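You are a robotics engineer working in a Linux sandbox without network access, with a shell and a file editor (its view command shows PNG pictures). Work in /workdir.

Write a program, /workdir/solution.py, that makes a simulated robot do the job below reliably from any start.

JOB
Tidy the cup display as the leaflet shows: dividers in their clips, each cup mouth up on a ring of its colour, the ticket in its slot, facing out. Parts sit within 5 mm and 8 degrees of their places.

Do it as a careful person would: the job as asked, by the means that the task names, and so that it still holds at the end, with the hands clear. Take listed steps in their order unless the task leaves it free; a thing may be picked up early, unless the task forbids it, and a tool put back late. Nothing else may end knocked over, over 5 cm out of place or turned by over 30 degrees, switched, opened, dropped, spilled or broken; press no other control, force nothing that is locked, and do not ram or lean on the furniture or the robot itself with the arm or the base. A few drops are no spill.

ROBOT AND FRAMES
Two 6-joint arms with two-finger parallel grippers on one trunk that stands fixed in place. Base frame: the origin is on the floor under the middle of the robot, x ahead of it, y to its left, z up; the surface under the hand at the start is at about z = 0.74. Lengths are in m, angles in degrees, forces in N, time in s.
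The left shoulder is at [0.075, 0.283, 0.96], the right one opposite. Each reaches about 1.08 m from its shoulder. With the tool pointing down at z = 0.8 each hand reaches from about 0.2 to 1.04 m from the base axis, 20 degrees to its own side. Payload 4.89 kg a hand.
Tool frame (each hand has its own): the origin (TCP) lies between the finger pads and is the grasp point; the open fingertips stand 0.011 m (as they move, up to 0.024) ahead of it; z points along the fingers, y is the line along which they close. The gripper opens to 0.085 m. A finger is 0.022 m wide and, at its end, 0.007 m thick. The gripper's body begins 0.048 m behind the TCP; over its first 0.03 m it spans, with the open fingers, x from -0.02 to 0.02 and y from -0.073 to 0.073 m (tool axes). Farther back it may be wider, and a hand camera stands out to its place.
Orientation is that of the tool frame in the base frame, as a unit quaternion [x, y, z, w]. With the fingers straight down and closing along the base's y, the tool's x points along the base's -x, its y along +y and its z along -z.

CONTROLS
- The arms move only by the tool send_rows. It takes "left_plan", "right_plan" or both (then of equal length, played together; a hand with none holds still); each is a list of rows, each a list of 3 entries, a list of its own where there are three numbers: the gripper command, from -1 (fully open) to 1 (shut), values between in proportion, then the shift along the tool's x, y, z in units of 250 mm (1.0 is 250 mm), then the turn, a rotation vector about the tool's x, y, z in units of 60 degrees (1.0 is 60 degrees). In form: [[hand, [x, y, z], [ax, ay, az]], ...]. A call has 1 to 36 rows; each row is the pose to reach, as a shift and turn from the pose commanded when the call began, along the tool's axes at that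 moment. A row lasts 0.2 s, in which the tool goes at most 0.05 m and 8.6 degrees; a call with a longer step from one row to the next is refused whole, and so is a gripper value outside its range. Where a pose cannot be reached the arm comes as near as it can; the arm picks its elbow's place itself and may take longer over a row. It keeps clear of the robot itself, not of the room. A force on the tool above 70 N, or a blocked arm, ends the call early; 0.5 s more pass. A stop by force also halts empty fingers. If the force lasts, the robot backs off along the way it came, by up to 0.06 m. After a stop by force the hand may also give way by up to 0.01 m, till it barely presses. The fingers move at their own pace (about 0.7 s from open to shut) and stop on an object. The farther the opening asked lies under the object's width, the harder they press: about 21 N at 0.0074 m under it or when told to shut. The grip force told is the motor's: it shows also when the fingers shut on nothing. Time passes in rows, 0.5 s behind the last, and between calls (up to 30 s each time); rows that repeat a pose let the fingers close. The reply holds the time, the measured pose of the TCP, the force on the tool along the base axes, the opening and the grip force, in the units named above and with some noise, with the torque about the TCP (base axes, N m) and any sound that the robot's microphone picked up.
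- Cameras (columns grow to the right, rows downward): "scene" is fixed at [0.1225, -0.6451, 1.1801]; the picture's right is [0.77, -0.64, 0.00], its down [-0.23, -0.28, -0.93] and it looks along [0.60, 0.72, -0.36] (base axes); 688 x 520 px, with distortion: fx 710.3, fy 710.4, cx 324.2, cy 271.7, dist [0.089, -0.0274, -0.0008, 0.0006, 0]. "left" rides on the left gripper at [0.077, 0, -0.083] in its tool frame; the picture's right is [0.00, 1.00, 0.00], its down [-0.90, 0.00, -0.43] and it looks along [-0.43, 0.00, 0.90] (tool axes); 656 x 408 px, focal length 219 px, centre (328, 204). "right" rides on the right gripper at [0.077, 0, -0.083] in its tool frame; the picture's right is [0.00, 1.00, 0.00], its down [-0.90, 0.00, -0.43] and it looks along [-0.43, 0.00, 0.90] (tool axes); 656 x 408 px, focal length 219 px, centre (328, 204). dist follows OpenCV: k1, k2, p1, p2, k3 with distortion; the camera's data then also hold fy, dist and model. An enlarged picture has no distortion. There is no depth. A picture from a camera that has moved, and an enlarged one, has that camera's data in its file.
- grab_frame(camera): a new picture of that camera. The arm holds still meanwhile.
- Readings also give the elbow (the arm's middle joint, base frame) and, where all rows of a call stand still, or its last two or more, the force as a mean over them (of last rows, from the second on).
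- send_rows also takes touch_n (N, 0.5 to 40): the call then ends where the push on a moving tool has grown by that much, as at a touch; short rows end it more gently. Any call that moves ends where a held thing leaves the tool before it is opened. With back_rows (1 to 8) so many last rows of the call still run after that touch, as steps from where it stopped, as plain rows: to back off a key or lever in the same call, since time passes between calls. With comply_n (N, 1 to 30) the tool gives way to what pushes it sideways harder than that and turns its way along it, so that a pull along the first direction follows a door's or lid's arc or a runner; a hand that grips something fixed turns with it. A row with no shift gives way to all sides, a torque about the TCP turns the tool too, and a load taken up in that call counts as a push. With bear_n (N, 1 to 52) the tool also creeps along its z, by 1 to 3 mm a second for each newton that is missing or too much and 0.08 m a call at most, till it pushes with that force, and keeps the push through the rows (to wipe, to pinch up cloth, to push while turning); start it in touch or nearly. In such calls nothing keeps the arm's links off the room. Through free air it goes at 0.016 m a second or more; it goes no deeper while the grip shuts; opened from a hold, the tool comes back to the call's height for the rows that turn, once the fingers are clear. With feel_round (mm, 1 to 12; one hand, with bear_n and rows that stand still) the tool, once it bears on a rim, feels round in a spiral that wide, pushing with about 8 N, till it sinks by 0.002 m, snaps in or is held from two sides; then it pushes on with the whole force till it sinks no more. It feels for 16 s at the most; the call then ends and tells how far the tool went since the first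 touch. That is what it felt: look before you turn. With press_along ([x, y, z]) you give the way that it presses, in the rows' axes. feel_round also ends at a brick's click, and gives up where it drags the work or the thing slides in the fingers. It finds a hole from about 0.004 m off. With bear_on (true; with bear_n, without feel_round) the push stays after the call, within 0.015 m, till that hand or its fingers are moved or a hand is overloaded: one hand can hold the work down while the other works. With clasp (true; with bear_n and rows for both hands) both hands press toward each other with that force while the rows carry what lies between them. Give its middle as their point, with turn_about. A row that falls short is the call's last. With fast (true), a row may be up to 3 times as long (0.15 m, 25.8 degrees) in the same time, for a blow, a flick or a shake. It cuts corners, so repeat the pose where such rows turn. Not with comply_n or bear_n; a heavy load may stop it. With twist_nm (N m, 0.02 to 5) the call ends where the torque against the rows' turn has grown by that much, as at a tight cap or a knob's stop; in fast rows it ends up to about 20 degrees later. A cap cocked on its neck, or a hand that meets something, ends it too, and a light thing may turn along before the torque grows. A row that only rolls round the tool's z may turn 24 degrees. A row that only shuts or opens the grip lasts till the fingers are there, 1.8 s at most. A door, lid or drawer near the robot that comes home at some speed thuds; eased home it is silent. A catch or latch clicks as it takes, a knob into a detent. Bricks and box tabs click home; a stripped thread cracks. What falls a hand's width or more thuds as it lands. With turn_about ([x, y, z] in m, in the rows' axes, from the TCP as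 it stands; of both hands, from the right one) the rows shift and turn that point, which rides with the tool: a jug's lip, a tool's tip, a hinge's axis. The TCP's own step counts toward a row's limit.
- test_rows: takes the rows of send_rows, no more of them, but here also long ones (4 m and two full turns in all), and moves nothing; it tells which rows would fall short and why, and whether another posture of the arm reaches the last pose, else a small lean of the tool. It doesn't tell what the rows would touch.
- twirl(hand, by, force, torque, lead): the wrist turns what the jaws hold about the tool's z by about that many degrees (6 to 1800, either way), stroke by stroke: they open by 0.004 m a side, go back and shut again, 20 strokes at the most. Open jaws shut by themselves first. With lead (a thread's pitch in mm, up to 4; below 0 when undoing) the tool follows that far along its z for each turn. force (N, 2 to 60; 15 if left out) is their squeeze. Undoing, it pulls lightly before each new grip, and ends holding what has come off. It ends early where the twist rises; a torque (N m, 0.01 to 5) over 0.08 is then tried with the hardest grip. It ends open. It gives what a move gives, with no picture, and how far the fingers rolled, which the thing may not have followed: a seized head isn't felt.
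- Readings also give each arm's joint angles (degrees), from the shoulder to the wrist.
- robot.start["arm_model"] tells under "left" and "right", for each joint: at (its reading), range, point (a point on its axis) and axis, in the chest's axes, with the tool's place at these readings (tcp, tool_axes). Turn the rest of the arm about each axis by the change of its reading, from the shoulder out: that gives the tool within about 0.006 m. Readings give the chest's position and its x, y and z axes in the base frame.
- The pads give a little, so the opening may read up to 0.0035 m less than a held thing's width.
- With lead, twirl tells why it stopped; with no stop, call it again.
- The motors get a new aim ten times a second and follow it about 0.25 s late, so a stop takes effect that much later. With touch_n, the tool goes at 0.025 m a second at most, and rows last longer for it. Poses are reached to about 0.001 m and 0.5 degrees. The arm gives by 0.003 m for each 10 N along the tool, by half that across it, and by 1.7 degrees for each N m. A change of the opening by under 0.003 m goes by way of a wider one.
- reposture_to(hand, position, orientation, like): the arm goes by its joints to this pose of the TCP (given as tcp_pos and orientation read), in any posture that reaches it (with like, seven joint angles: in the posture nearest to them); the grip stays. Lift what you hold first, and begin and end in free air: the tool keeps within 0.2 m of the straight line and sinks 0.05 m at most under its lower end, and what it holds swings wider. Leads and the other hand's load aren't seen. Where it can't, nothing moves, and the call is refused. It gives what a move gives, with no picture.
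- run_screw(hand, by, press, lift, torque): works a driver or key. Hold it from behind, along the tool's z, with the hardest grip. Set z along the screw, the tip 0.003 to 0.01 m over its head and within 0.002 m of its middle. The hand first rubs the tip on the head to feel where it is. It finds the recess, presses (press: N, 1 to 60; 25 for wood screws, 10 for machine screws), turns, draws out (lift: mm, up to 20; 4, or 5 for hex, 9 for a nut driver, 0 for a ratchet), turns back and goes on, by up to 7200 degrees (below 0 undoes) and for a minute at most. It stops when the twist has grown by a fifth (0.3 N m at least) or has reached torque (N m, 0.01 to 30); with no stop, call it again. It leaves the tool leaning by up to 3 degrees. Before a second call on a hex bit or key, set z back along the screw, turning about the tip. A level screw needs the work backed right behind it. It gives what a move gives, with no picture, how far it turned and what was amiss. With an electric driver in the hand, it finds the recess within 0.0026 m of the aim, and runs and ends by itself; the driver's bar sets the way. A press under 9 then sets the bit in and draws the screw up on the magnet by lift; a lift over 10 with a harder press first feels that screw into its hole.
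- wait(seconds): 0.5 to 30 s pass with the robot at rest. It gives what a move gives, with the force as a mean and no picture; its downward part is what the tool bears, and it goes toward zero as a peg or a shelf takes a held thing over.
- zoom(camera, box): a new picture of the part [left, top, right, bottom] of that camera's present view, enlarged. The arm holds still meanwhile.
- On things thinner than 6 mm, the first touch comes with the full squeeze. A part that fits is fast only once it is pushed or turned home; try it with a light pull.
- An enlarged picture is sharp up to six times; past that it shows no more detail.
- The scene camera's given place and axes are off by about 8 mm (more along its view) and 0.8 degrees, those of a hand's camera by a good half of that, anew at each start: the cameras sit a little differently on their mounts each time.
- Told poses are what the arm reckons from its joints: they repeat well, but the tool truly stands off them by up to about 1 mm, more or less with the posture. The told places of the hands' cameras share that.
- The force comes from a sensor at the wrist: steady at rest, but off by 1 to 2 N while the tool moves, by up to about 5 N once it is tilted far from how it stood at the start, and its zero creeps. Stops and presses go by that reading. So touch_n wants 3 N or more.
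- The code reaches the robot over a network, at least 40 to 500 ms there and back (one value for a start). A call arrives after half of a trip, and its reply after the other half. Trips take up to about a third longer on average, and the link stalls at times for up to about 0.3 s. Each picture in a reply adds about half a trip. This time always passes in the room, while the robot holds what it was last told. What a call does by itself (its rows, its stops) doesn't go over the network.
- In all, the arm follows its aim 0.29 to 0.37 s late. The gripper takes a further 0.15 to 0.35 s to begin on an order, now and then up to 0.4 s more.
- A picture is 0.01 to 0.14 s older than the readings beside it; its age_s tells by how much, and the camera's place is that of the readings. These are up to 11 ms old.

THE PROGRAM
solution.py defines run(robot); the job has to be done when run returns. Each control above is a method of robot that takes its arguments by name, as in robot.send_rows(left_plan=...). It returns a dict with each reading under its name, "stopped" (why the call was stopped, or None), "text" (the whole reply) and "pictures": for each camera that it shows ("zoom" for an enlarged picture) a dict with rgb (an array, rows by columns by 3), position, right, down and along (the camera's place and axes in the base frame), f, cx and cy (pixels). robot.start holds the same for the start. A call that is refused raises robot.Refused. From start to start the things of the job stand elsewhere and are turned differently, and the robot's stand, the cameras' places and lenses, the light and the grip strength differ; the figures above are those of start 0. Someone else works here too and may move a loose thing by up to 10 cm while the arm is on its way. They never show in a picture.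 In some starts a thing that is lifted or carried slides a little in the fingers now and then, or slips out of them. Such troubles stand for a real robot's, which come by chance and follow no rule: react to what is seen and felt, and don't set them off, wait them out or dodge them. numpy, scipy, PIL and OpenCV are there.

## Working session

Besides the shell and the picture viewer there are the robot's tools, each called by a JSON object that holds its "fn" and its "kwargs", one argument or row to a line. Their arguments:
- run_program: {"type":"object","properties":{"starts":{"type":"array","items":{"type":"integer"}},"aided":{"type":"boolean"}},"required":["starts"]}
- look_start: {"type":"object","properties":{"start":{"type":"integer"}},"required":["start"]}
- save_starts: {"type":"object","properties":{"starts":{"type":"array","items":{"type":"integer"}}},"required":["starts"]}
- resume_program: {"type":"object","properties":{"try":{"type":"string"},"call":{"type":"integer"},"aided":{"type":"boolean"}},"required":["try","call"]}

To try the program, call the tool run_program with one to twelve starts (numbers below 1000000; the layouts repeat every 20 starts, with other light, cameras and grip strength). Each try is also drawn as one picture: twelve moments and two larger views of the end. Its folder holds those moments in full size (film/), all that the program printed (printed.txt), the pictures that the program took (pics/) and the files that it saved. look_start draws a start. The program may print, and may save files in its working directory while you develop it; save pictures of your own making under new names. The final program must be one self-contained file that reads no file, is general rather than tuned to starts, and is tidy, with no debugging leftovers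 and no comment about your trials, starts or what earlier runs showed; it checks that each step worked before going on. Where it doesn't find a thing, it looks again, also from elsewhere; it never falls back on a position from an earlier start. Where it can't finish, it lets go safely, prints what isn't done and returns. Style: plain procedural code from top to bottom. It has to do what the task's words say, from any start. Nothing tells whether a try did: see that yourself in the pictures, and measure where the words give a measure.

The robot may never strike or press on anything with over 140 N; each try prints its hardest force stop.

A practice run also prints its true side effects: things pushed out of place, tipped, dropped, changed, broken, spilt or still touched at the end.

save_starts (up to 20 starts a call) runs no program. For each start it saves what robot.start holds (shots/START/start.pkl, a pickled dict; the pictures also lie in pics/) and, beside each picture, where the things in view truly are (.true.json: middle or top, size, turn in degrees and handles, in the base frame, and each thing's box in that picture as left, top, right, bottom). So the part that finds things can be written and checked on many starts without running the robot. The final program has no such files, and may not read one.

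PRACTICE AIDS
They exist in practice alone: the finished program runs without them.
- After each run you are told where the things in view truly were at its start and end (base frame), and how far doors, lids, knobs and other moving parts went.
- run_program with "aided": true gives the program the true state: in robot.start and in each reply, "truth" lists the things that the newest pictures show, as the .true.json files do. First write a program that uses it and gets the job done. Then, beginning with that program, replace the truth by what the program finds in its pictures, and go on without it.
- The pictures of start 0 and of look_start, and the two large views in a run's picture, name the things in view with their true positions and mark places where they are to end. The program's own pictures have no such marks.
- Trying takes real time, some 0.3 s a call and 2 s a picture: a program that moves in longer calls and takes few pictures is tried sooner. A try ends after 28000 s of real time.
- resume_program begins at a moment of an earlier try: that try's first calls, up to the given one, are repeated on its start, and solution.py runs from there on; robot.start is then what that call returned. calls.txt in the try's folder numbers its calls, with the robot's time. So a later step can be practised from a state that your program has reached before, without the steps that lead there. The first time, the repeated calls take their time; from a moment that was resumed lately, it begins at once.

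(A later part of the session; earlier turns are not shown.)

```bash
cd /workdir; cat src/p3_plan.py
```

```text
# ---------------------------------------------------------------- getting about

def solids(*left_out):
    """All that the robot has to keep clear of."""
    things = [thing for thing in S.things if not any(thing is other for other in left_out)]
    table = solid_box(np.eye(4), [0.1, -2, 0], [2, 2, S.table])
    return [table] + S.fixed + S.racks + (shelf_solids() if S.shelf else []) + [solid_of(thing) for thing in things]


def route(hand, goal, vias, winding, load, obstacles):
    """A path over the vias that keeps just high enough, with its cost. None if there is none."""
    start, end = tool_values(tool(hand)), tool_values(goal)
    end[5] = start[5] + wrapped(end[5] - start[5]) + 360 * winding
    corners = np.array([start[:2], *vias, end[:2]])
    marks = np.r_[0, np.cumsum(length(np.diff(corners, axis=0)) + 1e-6)]
    count = int(max(marks[-1] / 0.025, length((end - start)[3:]) / 7)) + 2
    values = np.linspace(start, end, count)
    for axis in (0, 1):
        values[:, axis] = np.interp(np.linspace(0, marks[-1], count), marks, corners[:, axis])
    poses = tool_pose(values)
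    if abs(np.diff(posture(hand, poses)[0][:, 5])).max() > 90:
        return None
    lifts = np.arange(0, 0.34, 0.015)
    ladder = raised(poses[:, None], lifts)
    balls = robot_balls(hand, ladder, max(opening(hand), S.width[hand]))
    if load is not None:
        balls = np.concatenate([balls, placed(ladder, load)], -2)
    blocked = clearance(balls, obstacles, 0.02) < 0.016
    if blocked[:, -1].any():
        return None
    needed = (blocked * (lifts + 0.015)).max(1)
    tops = ndimage.maximum_filter1d(needed, 3)
    order = np.arange(count)
    tops = (tops - 0.02 * abs(order[:, None] - order)).max(1)
    poses = raised(poses, tops)
    if not reaches(hand, poses, -4)[1:].all() or gap_between_arms(hand, poses[1:]).min() < 0.01:
        return None
    return count * 0.025 + tops.sum() * 0.4, poses


def best_route(hand, goal, load=None, left_out=()):
    obstacles = solids(*left_out)
    middle = (tool(hand)[:2, 3] + goal[:2, 3]) / 2
    detours = [[middle + offset] for offset in ([-0.12, 0], [-0.24, 0], [0, 0.15], [0, -0.15], [0.12, 0])]
    best = None
    for vias in [[]] + detours:
        for winding in (0, 1, -1):
            found = route(hand, goal, vias, winding, load, obstacles)
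            if found and (best is None or found[0] < best[0]):
                best = found
        if best and best[1][:, 2, 3].max() < max(tool(hand)[2, 3], goal[2, 3]) + 0.1:
            break
    return best[1] if best else None


def free_route(hand, goal, load=None, left_out=()):
    path = best_route(hand, goal, load, left_out)
    if path is None:
        raise Trouble(f"the {hand} hand has no free way")
    return path


def travel(hand, goal):
    """Takes the empty hand over all that stands in between to the goal."""
    path = free_route(hand, goal)
    if path[0][2, 3] > tool(hand)[2, 3] + 0.002:
        move(hand, path[0])
    move(hand, *path[1:], path[-1], goal, step=0.045)


def park(hand):
    spot = tool_pose([0.42, 0.5 * SIDE[hand], S.table + 0.27, 0, 0, 0])
    if length(tool(hand)[:3, 3] - spot[:3, 3]) > 0.02:
        travel(hand, spot)


def roomy(hand, poses, left_out=()):
    """Which poses the hand can go to with room to spare."""
    good = reaches(hand, poses, 3) & (gap_between_arms(hand, poses) > 0.03)
    return good & (clearance(robot_balls(hand, poses, S.width[hand]), solids(*left_out)) > 0.02)


def viewpoints(hand, target, distances):
    """The free poses whose camera has the target clear of the fingers, and from which side each sees it."""
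    spin, lean_x, lean_y, aside, distance = grid(np.arange(-180, 180, 30), [-22, 0, 22], [-25, 0, 22],
                                                 [-0.8, -0.4, 0, 0.4, 0.8], distances).reshape(-1, 5).T
    sight = unit(np.c_[np.full_like(aside, -0.14), aside, np.ones_like(aside)])
    poses = shift(target) @ about("z", spin) @ TOOL_DOWN @ about("x", lean_x) @ about("y", lean_y)
    poses = poses @ shift(-CAMERA[:3, 3] - sight * distance[:, None])
    poses = poses[roomy(hand, poses)]
    return poses, unit((poses @ CAMERA)[:, :3, 3] - target)


def aim_camera(hand, target, sides, distance=0.24):
    """Brings the hand's camera to see the target from as near to one of the sides as it can. False if it can't at all."""
    poses, seen_from = viewpoints(hand, target, [distance, 1.25 * distance])
    astray = np.degrees(np.arccos(np.clip(seen_from @ unit(np.array(sides, float)).T, -1, 1))).min(1)
    rolls = abs(posture(hand, poses)[0][:, 5] - posture(hand, tool(hand))[0][5])
    cost = astray + 0.1 * rolls + 0.15 * tilt(poses @ TOOL_DOWN) + 60 * length((poses @ CAMERA)[:, :3, 3] - target)
    for pose in poses[np.argsort(cost)[:5]]:
        if best_route(hand, pose) is not None:
            travel(hand, pose)
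            return True
    return False


def look_at(hand, target, sides, distance=0.24):
    if not aim_camera(hand, target, sides, distance):
        raise Trouble(f"the {hand} hand can't get a view")
    return look(hand)


# ---------------------------------------------------------------- choosing grasps

def rim_grips():
    """Ways to pinch a cup's wall at the rim, one finger inside. Even the hardest squeeze does no harm there."""
    grips, depth = [], 0.021
    for lean, flip in product((0, -10, 10, -20, 20), (0, 180)):
        sin, cos = np.sin(np.radians(lean)), np.cos(np.radians(lean))
        span = FINGER_WIDTH / 2 * (1 / cos + cos) + depth * abs(sin)
        inward = span ** 2 / (16 * CUP_RIM)
        aside = (depth - FINGER_WIDTH / 2 * abs(sin) / cos) * sin / 2
        wall = shift([0, cup_radius(CUP_HALF) - inward, CUP_HALF]) @ about("x", -CUP_SLOPE) @ TOOL_DOWN
        pose = wall @ shift([-aside, 0, 0]) @ about("y", lean) @ shift((depth - finger_tip(0)) * UP) @ about("z", flip)
        grips.append(SimpleNamespace(pose=pose, cost=abs(lean) * 0.1, open=0.02, span=0))
    return grips


def body_grips(leans):
    """Ways to hold a cup gently across its body, with the tool leaning so far from its mouth."""
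    grips = []
    for (depth, gap, cost), lean in product(((0.013, 0.067, 0), (0.008, 0.059, 2)), (*leans, *np.negative(leans))):
        width = 2 * cup_radius(0.002 + FINGER_WIDTH / 2 / np.sin(np.radians(abs(lean))))
        pose = shift(0.002 * UP) @ TOOL_DOWN @ about("y", lean) @ shift((depth - finger_tip(width)) * UP)
        grips.append(SimpleNamespace(pose=pose, cost=cost + abs(abs(lean) - 60) * 0.03, open=gap, span=width))
    return grips


def plate_grips(kind):
    height, width = {"divider": (0.035, 0.022), "ticket": (0.027, 0.014)}[kind]
    leans = {"divider": (0, -10, 10, -20, 20, -28, 28), "ticket": (0, -10, 10, -20, 20)}[kind]
    return [SimpleNamespace(pose=shift(height * UP) @ TOOL_DOWN @ about("y", lean), cost=abs(lean) * 0.08, open=width, span=0)
            for lean in leans]


def ease(hand, poses, width, obstacles):
    """How good each pose is to come down to and go up from; -inf where that can't be done."""
    scores = np.full(len(poses), -np.inf)
    good = np.flatnonzero(reaches(hand, poses) & reaches(hand, raised(poses, 0.07)))
    balls = robot_balls(hand, raised(poses[good, None], np.array([0, 0.015, 0.035, 0.06])), width)
    gaps = clearance(balls, obstacles[1:], 0.012).min(1)
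    above = (balls[..., 2] - balls[..., 3]).min((1, 2)) > S.table + 0.004
    strain = sum(~reaches(hand, raised(poses[good], 0.07), spare) for spare in (5, 12))
    scores[good] = np.where(above & (gaps > 0.0015), 2.5 * np.log(np.maximum(gaps, 1e-4) / 0.012) - 0.6 * strain, -np.inf)
    return scores


def roll_of(hand, poses):
    return posture(hand, poses)[0][..., 5]


def best_transfer(thing, grips, goals, costs=0):
    """The best hand, hold and goal to take the thing to one of the goal poses. None if there is none.

    After troubles in a row the choice is shaken, so that the same way isn't tried for ever.
    """
    obstacles = solids(thing)
    spins = about("z", np.arange(0, 360, 10 if thing.kind == "cup" and abs(thing.pose[2, 2]) > 0.95 else 180))
    best = None
    for hand, grip in product(SIDE, grips):
        holds = spins @ grip.pose
        picks = ease(hand, thing.pose @ holds, grip.open, obstacles) - grip.cost - S.setbacks * S.chance.random(len(holds))
        if picks.max() <= (best.score if best else -np.inf):
            continue
        ends = goals @ (holds if thing.kind == "ticket" else holds[:1])[:, None]
        puts, rolls = np.array([ease(hand, poses, grip.open, obstacles) for poses in ends]), roll_of(hand, ends)
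        turns = abs(roll_of(hand, thing.pose @ holds)[:, None] - rolls)
        scores = picks[:, None] + puts - costs - 0.006 * turns - 0.002 * abs(rolls)
        pick, put = np.unravel_index(scores.argmax(), scores.shape)
        if scores.max() > (best.score if best else -np.inf):
            goal = ends[min(pick, len(ends) - 1), put] @ inverse(holds[pick])
            best = SimpleNamespace(score=scores.max(), thing=thing, hand=hand, grip=grip, hold=holds[pick], goal=goal, final=True)
    return best


def spun(poses, step):
    """The poses turned every way about the vertical through each."""
    poses = np.reshape(poses, (-1, 1, 4, 4))
    spots = shift(poses[..., :3, 3])
    return (spots @ about("z", np.arange(0, 360, step)) @ inverse(spots) @ poses).reshape(-1, 4, 4)


def free_spots(cup, hands, goal):
    """Spots on the table with room all round that the hands reach, and what each costs in way."""
    spots = grid(np.arange(*S.area[0], 0.025), np.arange(*S.area[1], 0.025), [S.table + CUP_HALF]).reshape(-1, 3)
    room = np.min([distance_to(solid, spots) for solid in solids(cup)[1:]], axis=0)
    way = length(spots - cup.pose[:3, 3]) + 0.6 * length(spots - goal[:3, 3])
    costs = 6 * way + 40 * np.maximum(0.1 - room, 0)
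    handy = np.any([reaches(hand, raised(shift(spots) @ TOOL_DOWN, 0.1), 10) for hand in hands], axis=0)
    costs[(room < 0.055) | ~handy] = np.inf
    chosen = []
    for index in np.argsort(costs):
        if costs[index] < np.inf and len(chosen) < 10 and (length(spots[chosen] - spots[index]) > 0.07).all():
            chosen.append(index)
    return shift(spots[chosen] * [1, 1, 0]), costs[chosen]


def ease_of_any(hands, goals, grips, cup):
    obstacles = solids(cup)
    return np.max([ease(hand, goals @ grip.pose, grip.open, obstacles) for hand, grip in product(hands, grips)], axis=0)


def plan_cup(cup, goal):
    """The next move of a cup: onto its ring, else upright onto a free spot, else lying onto one."""
    top = rim_grips()
    upright = cup.pose[2, 2] > 0.95
    plan = best_transfer(cup, top, spun(goal, 10)) if upright else None
    if plan:
        return plan
    hands = [hand for hand in SIDE if ease_of_any([hand], spun(goal, 10), top, cup).max() > -np.inf]
    spots, costs = free_spots(cup, hands, goal)
    if not len(spots):
        return None
    standing, _, lying = (spun(spots @ rest, 30) for rest in resting_poses(S.table)[:3])
    costs = np.repeat(costs, 12)
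    leans = [lean for lean in (60, 53, 67, 46, 74, 82, 90, 100, 112, 124, 136) if abs(lean - tilt(cup.pose)) < 65]
    grips = top if upright else body_grips(leans)
    plan = best_transfer(cup, grips, standing, costs + 4)
    if not plan and not upright:
        plan = best_transfer(cup, grips, lying, costs + 12 - ease_of_any(SIDE, lying, body_grips([46]), cup))
    if plan:
        plan.final = False
    return plan
```

```bash
cd /workdir; cat src/p4_job.py
```

```text
# ---------------------------------------------------------------- taking stock

def name_of(thing):
    return f"{thing.colour} cup" if thing.kind == "cup" else thing.kind


def things_like(model):
    return [thing for thing in S.things if name_of(thing) == name_of(model)]


def hiding(thing):
    """What may stand between a camera and the thing."""
    return shelf_solids() + S.racks + [solid_of(other) for other in S.things if other is not thing]


def round_of_views(hand, poses):
    park(OTHER[hand])
    views = []
    for pose in poses[roomy(hand, poses)]:
        travel(hand, pose)
        views.append(look(hand))
    return views


def shelf_views(hand):
    """Views of the shelf that differ much in where the camera is and how it is turned."""
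    park(OTHER[hand])
    poses, sides = viewpoints(hand, S.shelf.pose[:3, 3], [0.29])
    spins = np.array([tool_values(pose)[5] for pose in poses])
    handy = (abs(spins) < 95) & (sides[:, 2] > 0.75)
    if handy.sum() < 5:
        raise Trouble(f"the {hand} hand can't get a view of the shelf")
    poses, spins = poses[handy], spins[handy]
    traits = np.c_[poses[:, :3, :3].reshape(-1, 9), 2 * sides[handy]]
    chosen = [sides[handy, 2].argmax()]
    while len(chosen) < 5:
        chosen.append(length(traits[:, None] - traits[chosen]).min(1).argmax())
    return round_of_views(hand, poses[sorted(chosen, key=lambda index: spins[index])])


def table_views(hand, again=False):
    """Views of the hand's side of the table; again takes them from other places."""
    x, y = S.shelf.pose[:2, 3]
    spots = [(-0.22, 0.1, 0.22, 0), (-0.2, 0.3, 0.22, 0), (0, 0.36, 0.22, 0), (0, 0.1, 0.22, 0), (0.18, 0.3, 0.33, 0)]
    if again:
        spots = [(-0.3, 0.02, 0.25, 0), (-0.1, 0.03, 0.2, 0), (0.03, 0.2, 0.2, 60), (-0.15, 0.45, 0.28, 60), (0.1, 0.45, 0.33, 0)]
    values = [[np.clip(x + ahead, 0.36, 0.83), y + aside * SIDE[hand], S.table + up, 0, 0, spin * SIDE[hand]]
              for ahead, aside, up, spin in spots]
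    return round_of_views(hand, tool_pose(values))


def find_shelf():
    """Seeks the shelf in the first pictures, then from other places above the table."""
    views = [view_of(hand, S.robot.start["pictures"][hand]) for hand in SIDE]
    spots = [(x, y) for y in (0, 0.2, -0.2) for x in (0.66, 0.52, 0.78)]
    while True:
        found = [shelf for shelf in map(search_shelf, views) if shelf]
        if found:
            S.shelf = max(found, key=lambda shelf: shelf.likeness)
            face_shelf(views)
            return
        if not spots:
            raise Trouble("the shelf is nowhere to be seen")
        x, y = spots.pop(0)
        views = round_of_views("left" if y >= 0 else "right", tool_pose([[x, y, S.table + 0.32, 0, 0, 0]]))


def follow_shelf(views):
    """Keeps the shelf's pose up to date by the rings that show. False if they are not where they were."""
    covers = shelf_solids() + [solid_of(thing) for thing in S.things]
    shelf = fit(S.shelf, views, [0.01, 0.01, 0, 0, 0, 2], covers, reaches=(0.004, 0.002))
    if shelf.expected < 60:
        return True
    change = length(carried(shelf.pose, RINGS) - carried(S.shelf.pose, RINGS)).max()
    if shelf.seen > 0.6 and change > 0.002:
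        if S.holding and S.holding.final:
            S.holding.goal = shelf.pose @ inverse(S.shelf.pose) @ S.holding.goal
        S.shelf = shelf
    return shelf.seen > 0.45


def refit(thing, views):
    """The thing as the views show it near where it was, or None."""
    if thing.kind == "cup":
        found = settle_cup(thing, views, hiding(thing))
    else:
        found = fit(thing, views, [0.005, 0.005, 0.001, 2, 0.5, 2], hiding(thing), reaches=(0.006, 0.004, 0.0025))
    return found if found.seen > 0.5 else None


def take_stock(views):
    """Brings the list of things up to date. Returns whether all of them were found."""
    if not follow_shelf(views):
        found = [shelf for shelf in map(search_shelf, views) if shelf]
        if found:
            S.shelf = fit(max(found, key=lambda shelf: shelf.likeness), views, [0.01, 0.01, 0, 0, 0, 3])
            face_shelf(views)
    refits = [(thing, refit(thing, views)) for thing in S.things]
    S.things = [thing for thing, found in refits if found]
    for thing, found in refits:
        if found:
            thing.pose = found.pose
    for kind, count in (("divider", 2), ("ticket", 1)):
        known = [thing for thing in S.things if thing.kind == kind]
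        for plate in search_plates(kind, views, hiding(None)) if len(known) < count else []:
            apart = all(length(plate.pose[:2, 3] - thing.pose[:2, 3]) > 0.02 for thing in S.things)
            if len(known) < count and plate.seen > 0.55 and apart:
                known.append(plate)
                S.things.append(plate)
                S.racks += rack_under(plate)
    for colour in CUP_COLOURS:
        wanted = S.ring_colours.count(colour) - sum(name_of(thing) == colour + " cup" for thing in S.things)
        if wanted > 0:
            S.things += search_cups(colour, views, wanted, S.things)
    return len(S.things) == len(RINGS) + 3


def leaning_wall(foot, left, right):
    return solid_box(foot, [-0.002, right, 0], [0.3, left, LEAFLET_LENGTH])


def mark_off():
    """Bounds the work by the leaflet and by where parts have been; whatever lies to either side is to be passed over."""
    S.spots += [thing.pose[:3, 3] for thing in S.things] + list(carried(S.shelf.pose, 2 * RINGS))
    low, high = np.min(S.spots, axis=0) - 0.07, np.max(S.spots, axis=0) + 0.07
    x, y = S.leaflet[:2, 3]
    S.area = [(max(low[0] - 0.05, 0.33), x), (low[1] + 0.15, high[1] - 0.05)]
    S.fixed = [leaning_wall(S.leaflet, LEAFLET_WIDTH / 2 + 0.008, -LEAFLET_WIDTH / 2 - 0.008),
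               leaning_wall(S.leaflet, 2, high[1] + 0.04 - y), leaning_wall(S.leaflet, low[1] - y, -2),
               solid_box(np.eye(4), [0.4, high[1] + 0.04, 0], [2, 2, S.table + 0.13]),
               solid_box(np.eye(4), [0.4, -2, 0], [2, low[1], S.table + 0.13])]


def look_round(views=()):
    """Takes stock, and where something is missing looks again from elsewhere."""
    views = list(views) or [view for hand in SIDE for view in table_views(hand)]
    if not take_stock(views):
        take_stock(views + [view for hand in SIDE for view in table_views(hand, again=True)])
    mark_off()


def get_to_know():
    """Finds the shelf, sets the cameras true by it, and finds the leaflet and the parts."""
    S.fixed = [solid_box(np.eye(4), [0.2, -2, 0], [2, 2, S.table + 0.11])]
    find_shelf()
    S.fixed.append(leaning_wall(shift([S.shelf.pose[0, 3] + 0.13, 0, S.table]) @ about("y", 20), 2, -2))
    close, wide = [], []
    for hand in SIDE:
        close += shelf_views(hand)
        wide += table_views(hand)
    if calibrate(close) > 0.8:
        raise Trouble("the pictures of the shelf don't agree")
    face_shelf(close)
    S.ring_colours = ring_colours(close)
    S.leaflet = find_leaflet(close + wide)
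    look_round(close + wide)


# ---------------------------------------------------------------- where things belong

def places():
    """The places on the shelf in the leaflet's order, step by step."""
    rise = PLATE_HALF["divider"][2]
    clips = [SimpleNamespace(kind="divider", spot=shift([0, y, rise])) for y in (CLIP_Y, -CLIP_Y)]
    rings = [SimpleNamespace(kind="cup", colour=colour, spot=shift(ring + CUP_HALF * UP)) for ring, colour in zip(RINGS, S.ring_colours)]
    slot = SimpleNamespace(kind="ticket", spot=shift([SLOT_X, 0, PLATE_HALF["ticket"][2]]) @ about("z", 90))
    return [clips, rings[:3], rings[3:6], rings[6:], [slot]]


def sits(thing, place):
    """Whether the thing is at the place, with room for what the cameras can't tell."""
    if name_of(thing) != name_of(place):
        return False
    off = inverse(S.shelf.pose @ place.spot) @ thing.pose
    if thing.kind == "cup":
        return length(off[:3, 3]) < 0.004 and tilt(off) < 5
    facing = abs(off[1, 1]) if thing.kind == "divider" else off[1, 1]
    return (abs(off[:3, 3]) < [0.0035, 0.005, 0.003]).all() and abs(off[2, 0]) < 0.05 and facing > np.cos(np.radians(7.5))


def open_places():
    """For each step, the places that are still to be filled."""
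    return [[place for place in step if not any(sits(thing, place) for thing in S.things)] for step in places()]


def spare_things(place):
    """The things that could fill the place; one that is nearly there already goes before all others."""
    spare = [thing for thing in things_like(place) if not any(sits(thing, other) for step in places() for other in step)]
    goal = (S.shelf.pose @ place.spot)[:3, 3]
    return [thing for thing in spare if length(thing.pose[:3, 3] - goal) < 0.03] or spare


# ---------------------------------------------------------------- picking and placing

def check_scene(view, left_out):
    """Raises Trouble if a cup that should show in the view is not there."""
    for cup in S.things:
        if cup is not left_out and cup.kind == "cup" and length(cup.pose[:3, 3] - camera(view)[:3, 3]) < 0.3:
            found = fit(cup, [view], np.zeros(6), hiding(cup), reaches=(0.003,))
            if found.expected > 34 and found.seen < 0.2:
                raise Trouble(f"a {name_of(cup)} is not where it was")


def gripping(plan):
    """Whether the fingers stand apart as on something thin, or press as on a cup's body."""
    if not plan.grip.span:
        return 0.0008 < opening(plan.hand) < 0.012
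    forces = []
    for _ in range(3):
        S.reading = S.robot.wait(seconds=0.5)
        forces.append(squeeze(plan.hand))
    return np.mean(forces) > (0.25 if S.holding else 0.45)


def close_on(plan):
    """Shuts the fingers. A cup's body would be crushed, so there they close by steps and stop at the first touch."""
    for width in plan.grip.span + np.arange(0.0035, -0.004, -0.001) if plan.grip.span else [0]:
        set_fingers(plan.hand, width)
        if gripping(plan):
            return
    raise Trouble(f"the fingers found no {name_of(plan.thing)}")


def between_pads(hold):
    """The hold on a plate, with the plate brought flat into the plane between the pads."""
    flip = about("z", 0 if hold[1, 1] > 0 else 180)
    hold = flip @ hold
    lean = np.degrees(np.arctan2(-hold[0, 2], -hold[2, 2]))
    return flip @ shift(hold[:3, 3] * [1, 0, 1]) @ about("y", lean) @ TOOL_DOWN


def bear(plan, path, step):
    """Moves with the load. Returns False if the move ended at a loss of touch though the load is still there."""
    stopped = follow(plan.hand, path, step)
    if stopped and "left the tool" not in stopped:
        raise Trouble(f"a move with the {name_of(plan.thing)} ended early ({stopped})")
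    if (stopped or not plan.grip.span) and not gripping(plan):
        S.holding = None
        raise Trouble(f"the {name_of(plan.thing)} has left the fingers")
    plan.thing.pose = tool(plan.hand) @ inverse(plan.hold)
    return not stopped


def take(plan):
    """Goes to the thing, looks at it once more, grips it and lifts it a little."""
    thing, hand = plan.thing, plan.hand
    park(OTHER[hand])
    S.width[hand] = plan.grip.open
    travel(hand, raised(thing.pose @ plan.hold, 0.06))
    view = look(hand)
    if thing.kind == "cup":
        found = fit_cup(thing, [view], hiding(thing))
    else:
        found = fit(thing, [view], [0, 0.004, 0, 0, 0, 1], hiding(thing), reaches=(0.005, 0.0025), frame=thing.pose)
    if found.seen < 0.45 or length(found.pose[:3, 3] - thing.pose[:3, 3]) > 0.005:
        raise Trouble(f"the {name_of(thing)} is not where it was")
    check_scene(view, thing)
    thing.pose = plan.origin = found.pose
    pick = thing.pose @ plan.hold
    move(hand, raised(pick, 0.05))
    move(hand, pick, touch_n=6)
    close_on(plan)
    plan.hold = inverse(thing.pose) @ tool(hand)
    if thing.kind != "cup":
        plan.hold = between_pads(plan.hold)
    S.holding = plan
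    bear(plan, [raised(tool(hand), 0.02)], 0.01)


def carry(plan):
    """Brings what is held to a little above its goal."""
    for _ in range(6):
        load = placed(inverse(plan.hold), thing_balls(plan.thing))
        path = free_route(plan.hand, raised(plan.goal @ plan.hold, 0.02), load, [plan.thing])
        if bear(plan, path[:1], 0.025) and bear(plan, [*path[1:], path[-1]], 0.03):
            return
    raise Trouble(f"the fingers keep losing touch with the {name_of(plan.thing)}")


def let_go(plan):
    """Opens the fingers, draws the hand up and looks at what it left."""
    thing, hand = plan.thing, plan.hand
    thing.pose = tool(hand) @ inverse(plan.hold)
    S.holding = None
    set_fingers(hand, plan.grip.open)
    move(hand, raised(tool(hand), 0.06), step=0.015)
    return look(hand)


def set_down_cup(plan):
    cup, hand, put = plan.thing, plan.hand, plan.goal @ plan.hold
    for _ in range(4):
        if bear(plan, [raised(put, 0.02)], 0.015):
            break
    for _ in range(3):
        if "left the tool" not in (follow(hand, [raised(put, -0.0003)], touch_n=6) or ""):
            break
    view = let_go(plan)
    cup.pose = plan.goal
    found = fit_cup(cup, [view], hiding(cup))
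    if found.seen < 0.45:
        raise Trouble(f"the {name_of(cup)} did not stay as it was set down")
    cup.pose = found.pose


def move_cup(plan):
    take(plan)
    carry(plan)
    view = look(plan.hand)
    if plan.final and not follow_shelf([view]):
        raise Trouble("the shelf is not where it was")
    check_scene(view, plan.thing)
    set_down_cup(plan)


def place_cup(plan):
    """Moves a cup as planned. One that comes to stand a little off its ring is set once more."""
    move_cup(plan)
    if plan.final and length(plan.thing.pose[:3, 3] - plan.goal[:3, 3]) > 0.0025:
        plan = best_transfer(plan.thing, rim_grips(), spun(plan.goal, 10))
        if plan:
            move_cup(plan)


def face_views(hand, plate):
    """Views of both faces of a plate."""
    park(OTHER[hand])
    return [look_at(hand, plate.pose[:3, 3], [0.6 * side * plate.pose[:3, 1] + 0.8 * UP], 0.22) for side in (1, -1)]


def read_ticket(ticket):
    """Looks at both faces and turns the ticket's frame so that its y points out of the printed one."""
    hand = "left" if ticket.pose[1, 3] > 0 else "right"
    views = face_views(hand, ticket)
    found = refit(ticket, views)
    if not found:
        raise Trouble("the ticket is not where it was")
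    face = grid(np.linspace(-0.027, 0.027, 28), [0], np.linspace(-0.006, 0.016, 12)).reshape(-1, 3)
    plain = [plan_map(view, view.shows["red"], carried(found.pose, face + [0, 0.002 * side, 0]))[0].mean() for view, side in zip(views, (1, -1))]
    if abs(plain[0] - plain[1]) < 0.1:
        raise Trouble("the ticket's print can't be made out")
    ticket.pose = found.pose @ about("z", 0 if plain[0] < plain[1] else 180)


def see_held_plate(plan, watching):
    """Finds how the plate lies in the fingers by now, also with the other hand's camera if that is watching."""
    plate, hand = plan.thing, plan.hand
    views = [look(hand)] + ([look(OTHER[hand])] if watching else [])
    plate.pose = tool(hand) @ inverse(plan.hold)
    found = fit(plate, views, [0.004, 0, 0.006, 0, 4, 0], hiding(plate), reaches=(0.014, 0.008, 0.004, 0.0025), frame=tool(hand))
    if found.seen > 0.6 and watching:
        plate.pose, plan.hold = found.pose, inverse(found.pose) @ tool(hand)
    if plan.final and not follow_shelf(views):
        raise Trouble("the shelf is not where it was")


def set_in_plate(plan):
    """Lowers a divider or the ticket in from above while the other hand watches."""
    plate, hand, helper = plan.thing, plan.hand, OTHER[plan.hand]
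    sides = [0.75 * side * plate.pose[:3, 1] + 0.66 * UP for side in ((1,) if plate.kind == "ticket" else (1, -1))]
    watching = aim_camera(helper, plate.pose[:3, 3], sides)
    lip = 0.046 if plate.kind == "divider" else SLOT_DEPTH + 0.012
    aside = 0.0
    for along in (0, 0, 0.0012, -0.0012, 0.0024, -0.0024, 0.0036, -0.0036):
        for _ in range(3):
            see_held_plate(plan, watching)
            put = plan.goal @ shift([along, aside, 0]) @ plan.hold
            off = inverse(raised(put, lip)) @ tool(hand)
            bear(plan, [raised(put, max(tool(hand)[2, 3] - put[2, 3], lip)), raised(put, lip)], 0.015)
            if length(off[:3, 3]) < 0.003:
                break
        calm = wrist_force(hand)
        follow(hand, [raised(put, -0.003)], touch_n=7)
        if tool(hand)[2, 3] - put[2, 3] < 0.002:
            break
        aside += np.clip((wrist_force(hand) - calm) @ plan.goal[:3, 1] * 0.0002, -0.0008, 0.0008)
        bear(plan, [raised(put, lip)], 0.015)
    else:
        raise Trouble(f"the {plate.kind} does not go in")
    view = let_go(plan)
    found = refit(plate, [view, look(helper)])
    if not found:
        raise Trouble(f"the {plate.kind} did not stay in")
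    plate.pose = found.pose


def place_plate(plan):
    take(plan)
    carry(plan)
    set_in_plate(plan)


def fill_one(step):
    """Makes the next move toward filling one of the step's places."""
    for place in step:
        goal, spare = S.shelf.pose @ place.spot, spare_things(place)
        if place.kind == "cup":
            plans = [plan_cup(cup, goal) for cup in spare if cup.pose[2, 2] > 0.95]
            plans = plans if any(plans) else [plan_cup(cup, goal) for cup in spare]
        else:
            for ticket in spare if place.kind == "ticket" else []:
                read_ticket(ticket)
            goals = goal @ about("z", [0] if place.kind == "ticket" else [0, 180])
            plans = [best_transfer(plate, plate_grips(place.kind), goals) for plate in spare]
        if any(plans):
            plan = max(filter(None, plans), key=lambda plan: plan.score)
            return place_cup(plan) if place.kind == "cup" else place_plate(plan)
    raise Trouble(f"no way was found to bring a {name_of(step[0])} to its place")


def get_clear():
    """Puts what is still held back where it came from, or else down where it is, and lifts both hands."""
    plan = S.holding
    try:
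        if plan:
            plan.goal, plan.final = plan.origin, False
            carry(plan)
            (set_down_cup if plan.thing.kind == "cup" else set_in_plate)(plan)
    except Trouble:
        if S.holding:
            follow(plan.hand, [raised(tool(plan.hand), -0.25)], touch_n=5)
    S.holding = None
    for hand in SIDE:
        if tool(hand)[2, 3] < S.table + 0.2:
            set_fingers(hand, max(S.width[hand], min(OPEN, opening(hand) + 0.012)))
            follow(hand, [raised(tool(hand), S.table + 0.2 - tool(hand)[2, 3])], step=0.02)


def inspect_shelf():
    """Looks the finished shelf over."""
    hand = "left" if S.shelf.pose[1, 3] > 0 else "right"
    park(OTHER[hand])
    sides = [UP] + [S.shelf.pose[:3, :3] @ side for side in ([-0.6, 0.3, 0.8], [-0.6, -0.3, 0.8])]
    views = [look_at(hand, S.shelf.pose[:3, 3] + 0.04 * UP, [side]) for side in sides]
    if not take_stock(views):
        look_round()


def tidy():
    get_to_know()
    for _ in range(70):
        try:
            if not any(open_places()):
                inspect_shelf()
            steps = [step for step in open_places() if step]
            if not steps:
                return
            fill_one(steps[0])
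            S.setbacks = 0
        except Trouble as trouble:
            S.setbacks += 1
            if S.setbacks > 5:
                raise
            print(f"Looking round again: {trouble}.")
            get_clear()
            look_round()


def begin(robot):
    S.robot, S.reading = robot, robot.start
    S.width = {hand: OPEN for hand in SIDE}
    S.mount = {hand: np.eye(4) for hand in SIDE}
    S.white, S.table, S.shelf, S.ring_colours, S.holding = {}, 0.74, None, [], None
    S.things, S.fixed, S.racks, S.spots = [], [], [], []
    S.setbacks, S.chance = 0, np.random.default_rng(0)


def run(robot):
    begin(robot)
    try:
        tidy()
    except (Trouble, robot.Refused) as trouble:
        print(f"Giving up: {trouble}.")
        get_clear()
    for hand in SIDE:
        park(hand)
    left = [name_of(place) for step in open_places() for place in step]
    print("Not done: " + ", ".join(left) if left else "The display is tidy.")
```

```bash
cd /workdir; cat dev/wrap.py dev/run_full.py; echo ------; cat dev/resume.py; echo -----; cat dev/run_ins.py; echo ----; cat tools/n.sh; echo; cat dev/off.py; ls runs | tail -30; df -h . | tail -1; nproc; free -g
```

```text
# ---- dev only
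import pickle, time, traceback
np.set_printoptions(precision=4, suppress=True, linewidth=200)
LOG = []
TRUTH = {}
LOGFILE = open('log.pkl', 'wb')
NOTES = open('notes.txt', 'w', buffering=1)
def note(*a):
    print(f"[c{S.robot.calls} v{len(LOG)-1} t{S.reading['time']:.0f}]", *a, file=NOTES)
_view_of = view_of
def view_of(hand, picture):
    LOG.append(None); pickle.dump(dict(hand=hand, pic={k: v for k, v in picture.items() if k != 'rgb'}, png=cv2.imencode('.png', picture['rgb'])[1],
                    reading={k: v for k, v in S.reading.items() if k not in ('pictures', 'arm_model', 'truth', 'text')},
                    truth=TRUTH.get('last'), mount=dict(S.mount), stage=getattr(S, 'stage', ''),
                    state=pickle.dumps({k: v for k, v in vars(S).items() if k not in ('robot', 'reading')}), call=getattr(S.robot, 'calls', 0)), LOGFILE); LOGFILE.flush()
    v = _view_of(hand, picture); v.index = len(LOG) - 1
    return v
def _things(r):
    t = r.get('truth')
    return t['things'] if isinstance(t, dict) else t
class Spy:
    def __init__(self, robot):
        self.robot, self.start, self.Refused, self.calls = robot, robot.start, robot.Refused, 0
        TRUTH['last'] = _things(robot.start)
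    def __getattr__(self, name):
        def call(**kw):
            r = getattr(self.robot, name)(**kw); self.calls += 1
            if r.get('truth') and name == 'grab_frame': TRUTH['last'] = _things(r)
            if name != 'grab_frame':
                extra = [l for l in r['text'].split('\n') if l and not l.startswith(('time:', 'left_', 'right_', 'chest', 'left joints', 'right joints', 'truth'))]
                if extra or r['stopped']: note("   !!", r['stopped'], [e[:160] for e in extra])
            return r
        return call
def dump():
    LOGFILE.close()
def vs_truth(thing, pose=None):
    pose = thing.pose if pose is None else pose
    key = {'cup': getattr(thing, 'colour', '') + ' paper cup', 'divider': 'shelf divider', 'ticket': 'cup price ticket'}[thing.kind]
    ts = [t for t in TRUTH.get('last') or [] if t['name'] == key]
    own = f"at {np.round(pose[:3,3]*1000,1)} tilt {tilt(pose):.1f}"
    if not ts: return own
    t = min(ts, key=lambda t: length(np.array(t['centre']) - pose[:3, 3]))
    return own + f" | err {np.round((pose[:3,3]-t['centre'])*1000,1)} true tilt {t['tilt']} yaw {t['yaw']}"
S.stage = ''
def _spy(name, before=None, after=None):
    f = globals()[name]
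    def g(*a, **k):
        S.stage = name
        if before: before(*a, **k)
        r = f(*a, **k)
        if after: after(r, *a, **k)
        return r
    globals()[name] = g
_spy('take', lambda p: note('== TAKE', name_of(p.thing), p.hand, f"lean {tilt(p.grip.pose @ TOOL_DOWN):.0f} final {int(p.final)} goal {np.round(p.goal[:3,3],3)} tilt {tilt(p.goal):.0f} score {p.score:.1f}", vs_truth(p.thing)),
     lambda r, p: note('   gripped', opening(p.hand), squeeze(p.hand), 'under', round((p.grip.span - S.width[p.hand]) * 1000, 1)))
_spy('see_held_plate', None, lambda r, p, *a: note('   held', a, opening(p.hand), squeeze(p.hand), vs_truth(p.thing)))
_spy('let_go', lambda p: note('   letgo', opening(p.hand), squeeze(p.hand), wrist_force(p.hand), np.round(((tool(p.hand) @ inverse(p.hold))[:3,3]-p.goal[:3,3])*1000,1)))
_spy('set_down_cup', None, lambda r, p: note('   done', vs_truth(p.thing), np.round((p.thing.pose[:3,3]-p.goal[:3,3])*1000,1)))
_spy('set_in_plate', None, lambda r, p: note('   done', vs_truth(p.thing), np.round((inverse(p.goal) @ p.thing.pose)[:3,3]*1000,1)))
_spy('take_stock', None, lambda r, v: note('STOCK', r, len(S.things), [(name_of(t), np.round(t.pose[:3,3],3).tolist(), round(float(tilt(t.pose)))) for t in S.things]))
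_spy('calibrate', None, lambda r, v: note('calib', r, S.shelf.pose[:3,3], heading(S.shelf.pose[:3,0])))
_spy('get_clear', lambda: note('TROUBLE', traceback.format_exc(limit=-2)[-500:].replace('\n', ' | ')))
_spy('shelf_views'); _spy('table_views'); _spy('read_ticket'); _spy('inspect_shelf'); _spy('carry')
_fit = fit
def fit(thing, views, *a, **k):
    r = _fit(thing, views, *a, **k)
    if len(views) <= 2 and S.stage not in ('take_stock', 'shelf_views') and (thing.kind != 'cup' or np.any(a[0])) and hasattr(S.robot, 'calls'):
        note(f"      fit {thing.kind} seen {r.seen:.2f}/{r.expected} moved {np.round((r.pose[:3,3]-thing.pose[:3,3])*1000,1)} {length(rotation_of(inverse(thing.pose) @ r.pose)):.1f}")
    return r
_run = run
def run(robot):
    t0 = time.time()
    try:
        _run(Spy(robot))
    except Exception:
        traceback.print_exc()
    import resource
    print('sim', S.reading['time'], 'real', round(time.time() - t0), 'calls', S.robot.calls, 'views', len(LOG), 'MB', resource.getrusage(resource.RUSAGE_SELF).ru_maxrss // 1024)
    dump()
------
def restore(robot, run, call):
    f = open(f'/workdir/runs/{run}/log.pkl', 'rb'); best = None
    try:
        while True:
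            e = pickle.load(f)
            if e['call'] <= call: best = e
    except EOFError: pass
    begin(Spy(robot)); vars(S).update(pickle.loads(best['state']))
    S.reading = dict(best['reading'], **{k: v for k, v in robot.start.items() if k != 'pictures'})
    return best
def truth_of(name, near):
    return min((t for t in TRUTH['last'] if name in t['name']), key=lambda t: length(np.array(t['centre']) - near))
-----
def run(robot):
    restore(robot, '020_start9', 55)
    plan = S.holding; hand, helper = plan.hand, OTHER[plan.hand]
    see_held_plate(plan, True)
    put = plan.goal @ plan.hold
    move(hand, raised(put, 0.046))
    calm = None
    for h in (0.046, 0.04, 0.036, 0.032, 0.028, 0.024, 0.02, 0.017, 0.014, 0.011, 0.008, 0.004, 0):
        follow(hand, [raised(put, h)], step=0.004)
        S.reading = S.robot.wait(seconds=0.5)
        f = np.r_[wrist_force(hand), S.reading[hand + '_wrist_torque']]
        calm = f if calm is None else calm
        v = look(helper); t = truth_of('divider', plan.goal[:3, 3])
        print(h, np.round((tool(hand)[:3, 3] - put[:3, 3]) * 1000, 1), np.round(f - calm, 2), t['centre'], t['tilt'], t['yaw'])
        if h in (0.032, 0.02, 0.014, 0.004) or abs(f - calm)[2] > 8:
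            for i, x in enumerate((-0.1, 0.1)):
                uv = project(v, carried(plan.goal, np.array([[x, 0, -0.025]])))[0][0]
                uv = np.clip(uv, [50, 40], [606, 368])
                box = [int(uv[0] - 50), int(uv[1] - 40), int(uv[0] + 50), int(uv[1] + 40)]
                r = S.robot.zoom(camera=helper, box=box)
                cv2.imwrite(f'z_{int(h*1000):02d}_{i}.png', r['pictures']['zoom']['rgb'][:, :, ::-1])
        if abs(f - calm)[2] > 8: break
    dump()
----
#!/bin/bash
# n.sh run -> tidy notes
sed 's/Traceback.*Trouble: //; s/; the commanded pose.*//; s/stopped in row/R/; s/the force on the tool changed by as much as was asked/touch/; s/  */ /g; s/true tilt/tt/' /workdir/runs/$1/notes.txt | grep -v "fit shelf" | cut -c1-${2:-165}

import sys,pickle,json,time,glob
sys.path.insert(0,'/workdir/src')
import all as A
from all import *
np.set_printoptions(precision=3,suppress=True,linewidth=190)
_L={}
def log(run):
    if run not in _L:
        f=open(f'/workdir/runs/{run}/log.pkl','rb');L=[]
        try:
            while True:L.append(pickle.load(f))
        except EOFError:pass
        _L[run]=L[0] if isinstance(L[0],list) else L
    return _L[run]
def at(run,i,state=True):
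    """view i of a run, with the program's state as it was then"""
    L=log(run);e=L[i]
    if not hasattr(S,'robot'):begin(SimpleNamespace(start=L[0]['reading']))
    if state:vars(S).update(pickle.loads(e['state']))
    S.reading=e['reading']
    v=view_of(e['hand'],dict(e['pic'],rgb=cv2.imdecode(e['png'],1)));v.e=e;v.stage=e['stage'];v.index=i
    return v
def load(run,upto=None,mounts=False):
    L=log(run)[:upto]
    begin(SimpleNamespace(start=L[0]['reading']));V=[]
    for e in L:
        S.reading=e['reading'];v=view_of(e['hand'],dict(e['pic'],rgb=cv2.imdecode(e['png'],1)));v.e=e;v.stage=e['stage'];V.append(v)
    if mounts:S.mount=L[-1]['mount']
    return V
def truths(V):
    return list({(t['name'],tuple(t['centre'])):t for v in V for t in v.e['truth'] or []}.values())
def calibrated(run):
    V=load(run);near=[v for v in V if v.stage=='shelf']
    S.shelf=next(s for s in map(search_shelf,near) if s);calibrate(near);face_shelf(near)
    return [v for v in V if v.stage]
def image(v):return cv2.imdecode(v.e['png'],1)[:,:,::-1].copy()
def draw(v,things,solids=(),scale=1):
    im=cv2.resize(image(v),None,fx=scale,fy=scale,interpolation=cv2.INTER_CUBIC)
    for t in things:
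        pts,pl,there=find_edges(v,t,0.0025,solids);ok=there&(abs(edge_misses(v,t.pose,pts,pl))<2)
        for uv,o in zip(project(v,carried(t.pose,pts))[0],ok):cv2.circle(im,tuple(((uv+.5)*scale).astype(int).tolist()),2,(0,255,255) if o else (255,0,255),-1)
    return im
def sheet(ims,cols,name):
    ims=list(ims)
    while len(ims)%cols:ims.append(np.zeros_like(ims[0]))
    cv2.imwrite(f'/workdir/view/{name}.png',np.vstack([np.hstack(ims[i:i+cols]) for i in range(0,len(ims),cols)]))
def label(im,text):
    im=im.copy();cv2.putText(im,str(text),(4,18),0,0.6,(0,0,255),2);return im
010_start0
010_start1
010_start3
011_start1
011_start3
012_start1
012_start3
013_start0
013_start1
013_start2
013_start3
013_start4
013_start8
014_start3
015_start3
016_start3
017_start3
018_start3
019_start3
020_start10
020_start13
020_start15
020_start18
020_start19
020_start5
020_start6
020_start7
020_start9
021_start9
022_start9
/dev/vda        252G  4.5G   77G   6% /
2
               total        used        free      shared  buff/cache   available
Mem:               3           0           3           0           0           3
Swap:              0           0           0
```

View /workdir/start0/pics/000_scene.png

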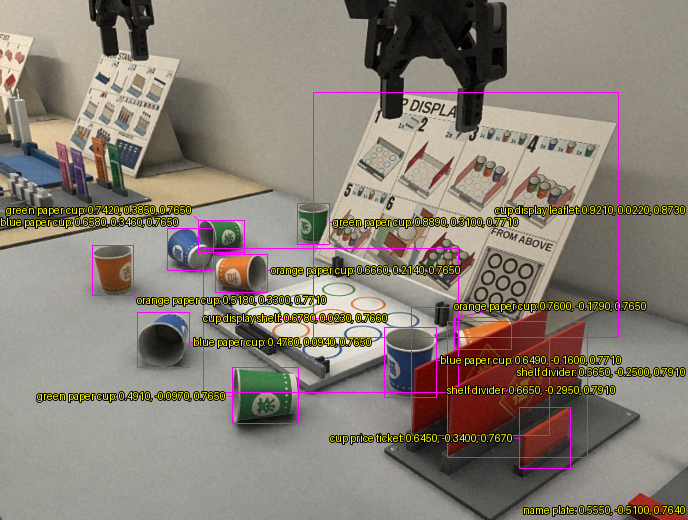

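```bash
cd /workdir; ls runs/020_start9 runs/022_start9 | head -50; cat runs/022_start9/printed.txt; cat shots/9/pics/*scene*.true.json | head -c 3500
```

```text
runs/020_start9:
calls.txt
film
film.png
log.pkl
notes.txt
pics
printed.txt
solution.py

runs/022_start9:
calls.txt
film
film.png
log.pkl
notes.txt
pics
printed.txt
solution.py
z_14_0.png
z_14_1.png
z_20_0.png
z_20_1.png
z_32_0.png
z_32_1.png
0.046 [-0.1 -0.2 46.6] [0. 0. 0. 0. 0. 0.] [0.629, 0.132, 0.843] 0 1.0
0.04 [ 0.5  0.8 39.6] [-0.4  -0.1   0.6   0.02 -0.07  0.01] [0.63, 0.132, 0.837] 1 1.0
0.036 [-0.5 -0.  37.8] [-2.   -0.4   3.4  -0.02 -0.18 -0.02] [0.629, 0.132, 0.835] 1 1.0
0.032 [-2.5  0.1 32.1] [-7.6  -0.8   6.    0.01 -0.01 -0.02] [0.627, 0.132, 0.83] 4 0.0
0.028 [ 2.2 -0.7 27.2] [-1.8   0.3   2.9  -0.04 -0.35  0.02] [0.633, 0.131, 0.825] 7 1.0
0.024 [ 0.4  0.4 23.6] [-0.4  -0.4   2.1  -0.08 -0.31  0.  ] [0.631, 0.132, 0.822] 9 1.0
0.02 [-0.5  0.1 20.3] [-0.8  -0.6   3.2  -0.05 -0.23  0.04] [0.631, 0.132, 0.819] 10 1.0
0.017 [-0.5 -0.  18.3] [-2.5  -0.3   5.7   0.03 -0.13  0.04] [0.631, 0.132, 0.817] 11 1.0
0.014 [ 0.   0.5 18. ] [-4.   -0.1  12.6  -0.02 -0.06  0.01] [0.631, 0.132, 0.817] 12 1.0
{"time_s": 0.0, "things": [{"name": "cup display shelf", "centre": [0.621, 0.021, 0.766], "size": [0.25, 0.242, 0.052], "yaw": -89.0, "tilt": 0, "foot_top_z": [0.74, 0.792], "box": [186, 288, 434, 418]}, {"name": "shelf divider", "centre": [0.665, -0.25, 0.791], "size": [0.21, 0.003, 0.09], "yaw": 0.0, "tilt": 0, "foot_top_z": [0.746, 0.836], "box": [351, 346, 541, 453]}, {"name": "shelf divider", "centre": [0.665, -0.295, 0.791], "size": [0.21, 0.003, 0.09], "yaw": 0.0, "tilt": 0, "foot_top_z": [0.746, 0.836], "box": [374, 361, 574, 478]}, {"name": "cup price ticket", "centre": [0.645, -0.34, 0.767], "size":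 [0.07, 0.004, 0.042], "yaw": -180.0, "tilt": 0, "foot_top_z": [0.746, 0.788], "box": [451, 447, 525, 502]}, {"name": "blue paper cup", "centre": [0.524, 0.204, 0.765], "size": [0.057, 0.057, 0.063], "yaw": -92.0, "tilt": 83, "foot_top_z": [0.733, 0.796], "box": [168, 292, 218, 332]}, {"name": "orange paper cup", "centre": [0.445, 0.363, 0.771], "size": [0.057, 0.057, 0.063], "yaw": 45.0, "tilt": 0, "foot_top_z": [0.74, 0.803], "box": [99, 262, 137, 308]}, {"name": "green paper cup", "centre": [0.659, 0.213, 0.771], "size": [0.057, 0.057, 0.063], "yaw": -51.0, "tilt": 0, "foot_top_z": [0.74, 0.803], "box": [259, 271, 296, 319]}, {"name": "blue paper cup", "centre": [0.536, 0.339, 0.765], "size": [0.057, 0.057, 0.063], "yaw": -174.0, "tilt": 83, "foot_top_z": [0.733, 0.796], "box": [157, 264, 199, 298]}, {"name": "orange paper cup", "centre": [0.755, 0.209, 0.765], "size": [0.057, 0.057, 0.063], "yaw": 26.0, "tilt": 83, "foot_top_z": [0.733, 0.796], "box": [311, 276, 361, 308]}, {"name": "green paper cup", "centre": [0.8, 0.323, 0.765], "size": [0.057, 0.057, 0.063], "yaw": -141.0, "tilt": 83, "foot_top_z": [0.733, 0.796], "box": [307, 253, 351, 284]}, {"name": "green paper cup", "centre": [0.556, -0.177, 0.765], "size": [0.057, 0.057, 0.063], "yaw": -97.0, "tilt": 83, "foot_top_z": [0.733, 0.796], "box": [279, 390, 352, 449]}, {"name": "blue paper cup", "centre": [0.667, -0.165, 0.771], "size": [0.057, 0.057, 0.063], "yaw": -20.0, "tilt": 0, "foot_top_z": [0.74, 0.803], "box": [380, 352, 434, 374]}, {"name": "orange paper cup", "centre": [0.762, -0.175, 0.765], "size": [0.057, 0.057, 0.063], "yaw": 80.0, "tilt": 83, "foot_top_z": [0.733, 0.796]}, {"name": "name plate", "centre": [0.555, -0.51, 0.764], "size": [0.12, 0.004, 0.036], "yaw": -90.0, "tilt": 0, "foot_top_z": [0.746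, 0.782]}, {"name": "figure cassette", "centre": [0.74, -0.54, 0.796], "size": [0.217, 0.025, 0.099], "yaw": -90.0, "tilt": 0, "foot_top_z": [0.747, 0.846], "box": [656, 421, 694, 530]}, {"name": "top rail", "centre": [0.645, -0.54, 0.758], "size": [0.224, 0.02, 0.024], "yaw": -90.0, "tilt": 0, "foot_top_z": [0.746, 0.77]}]}
```

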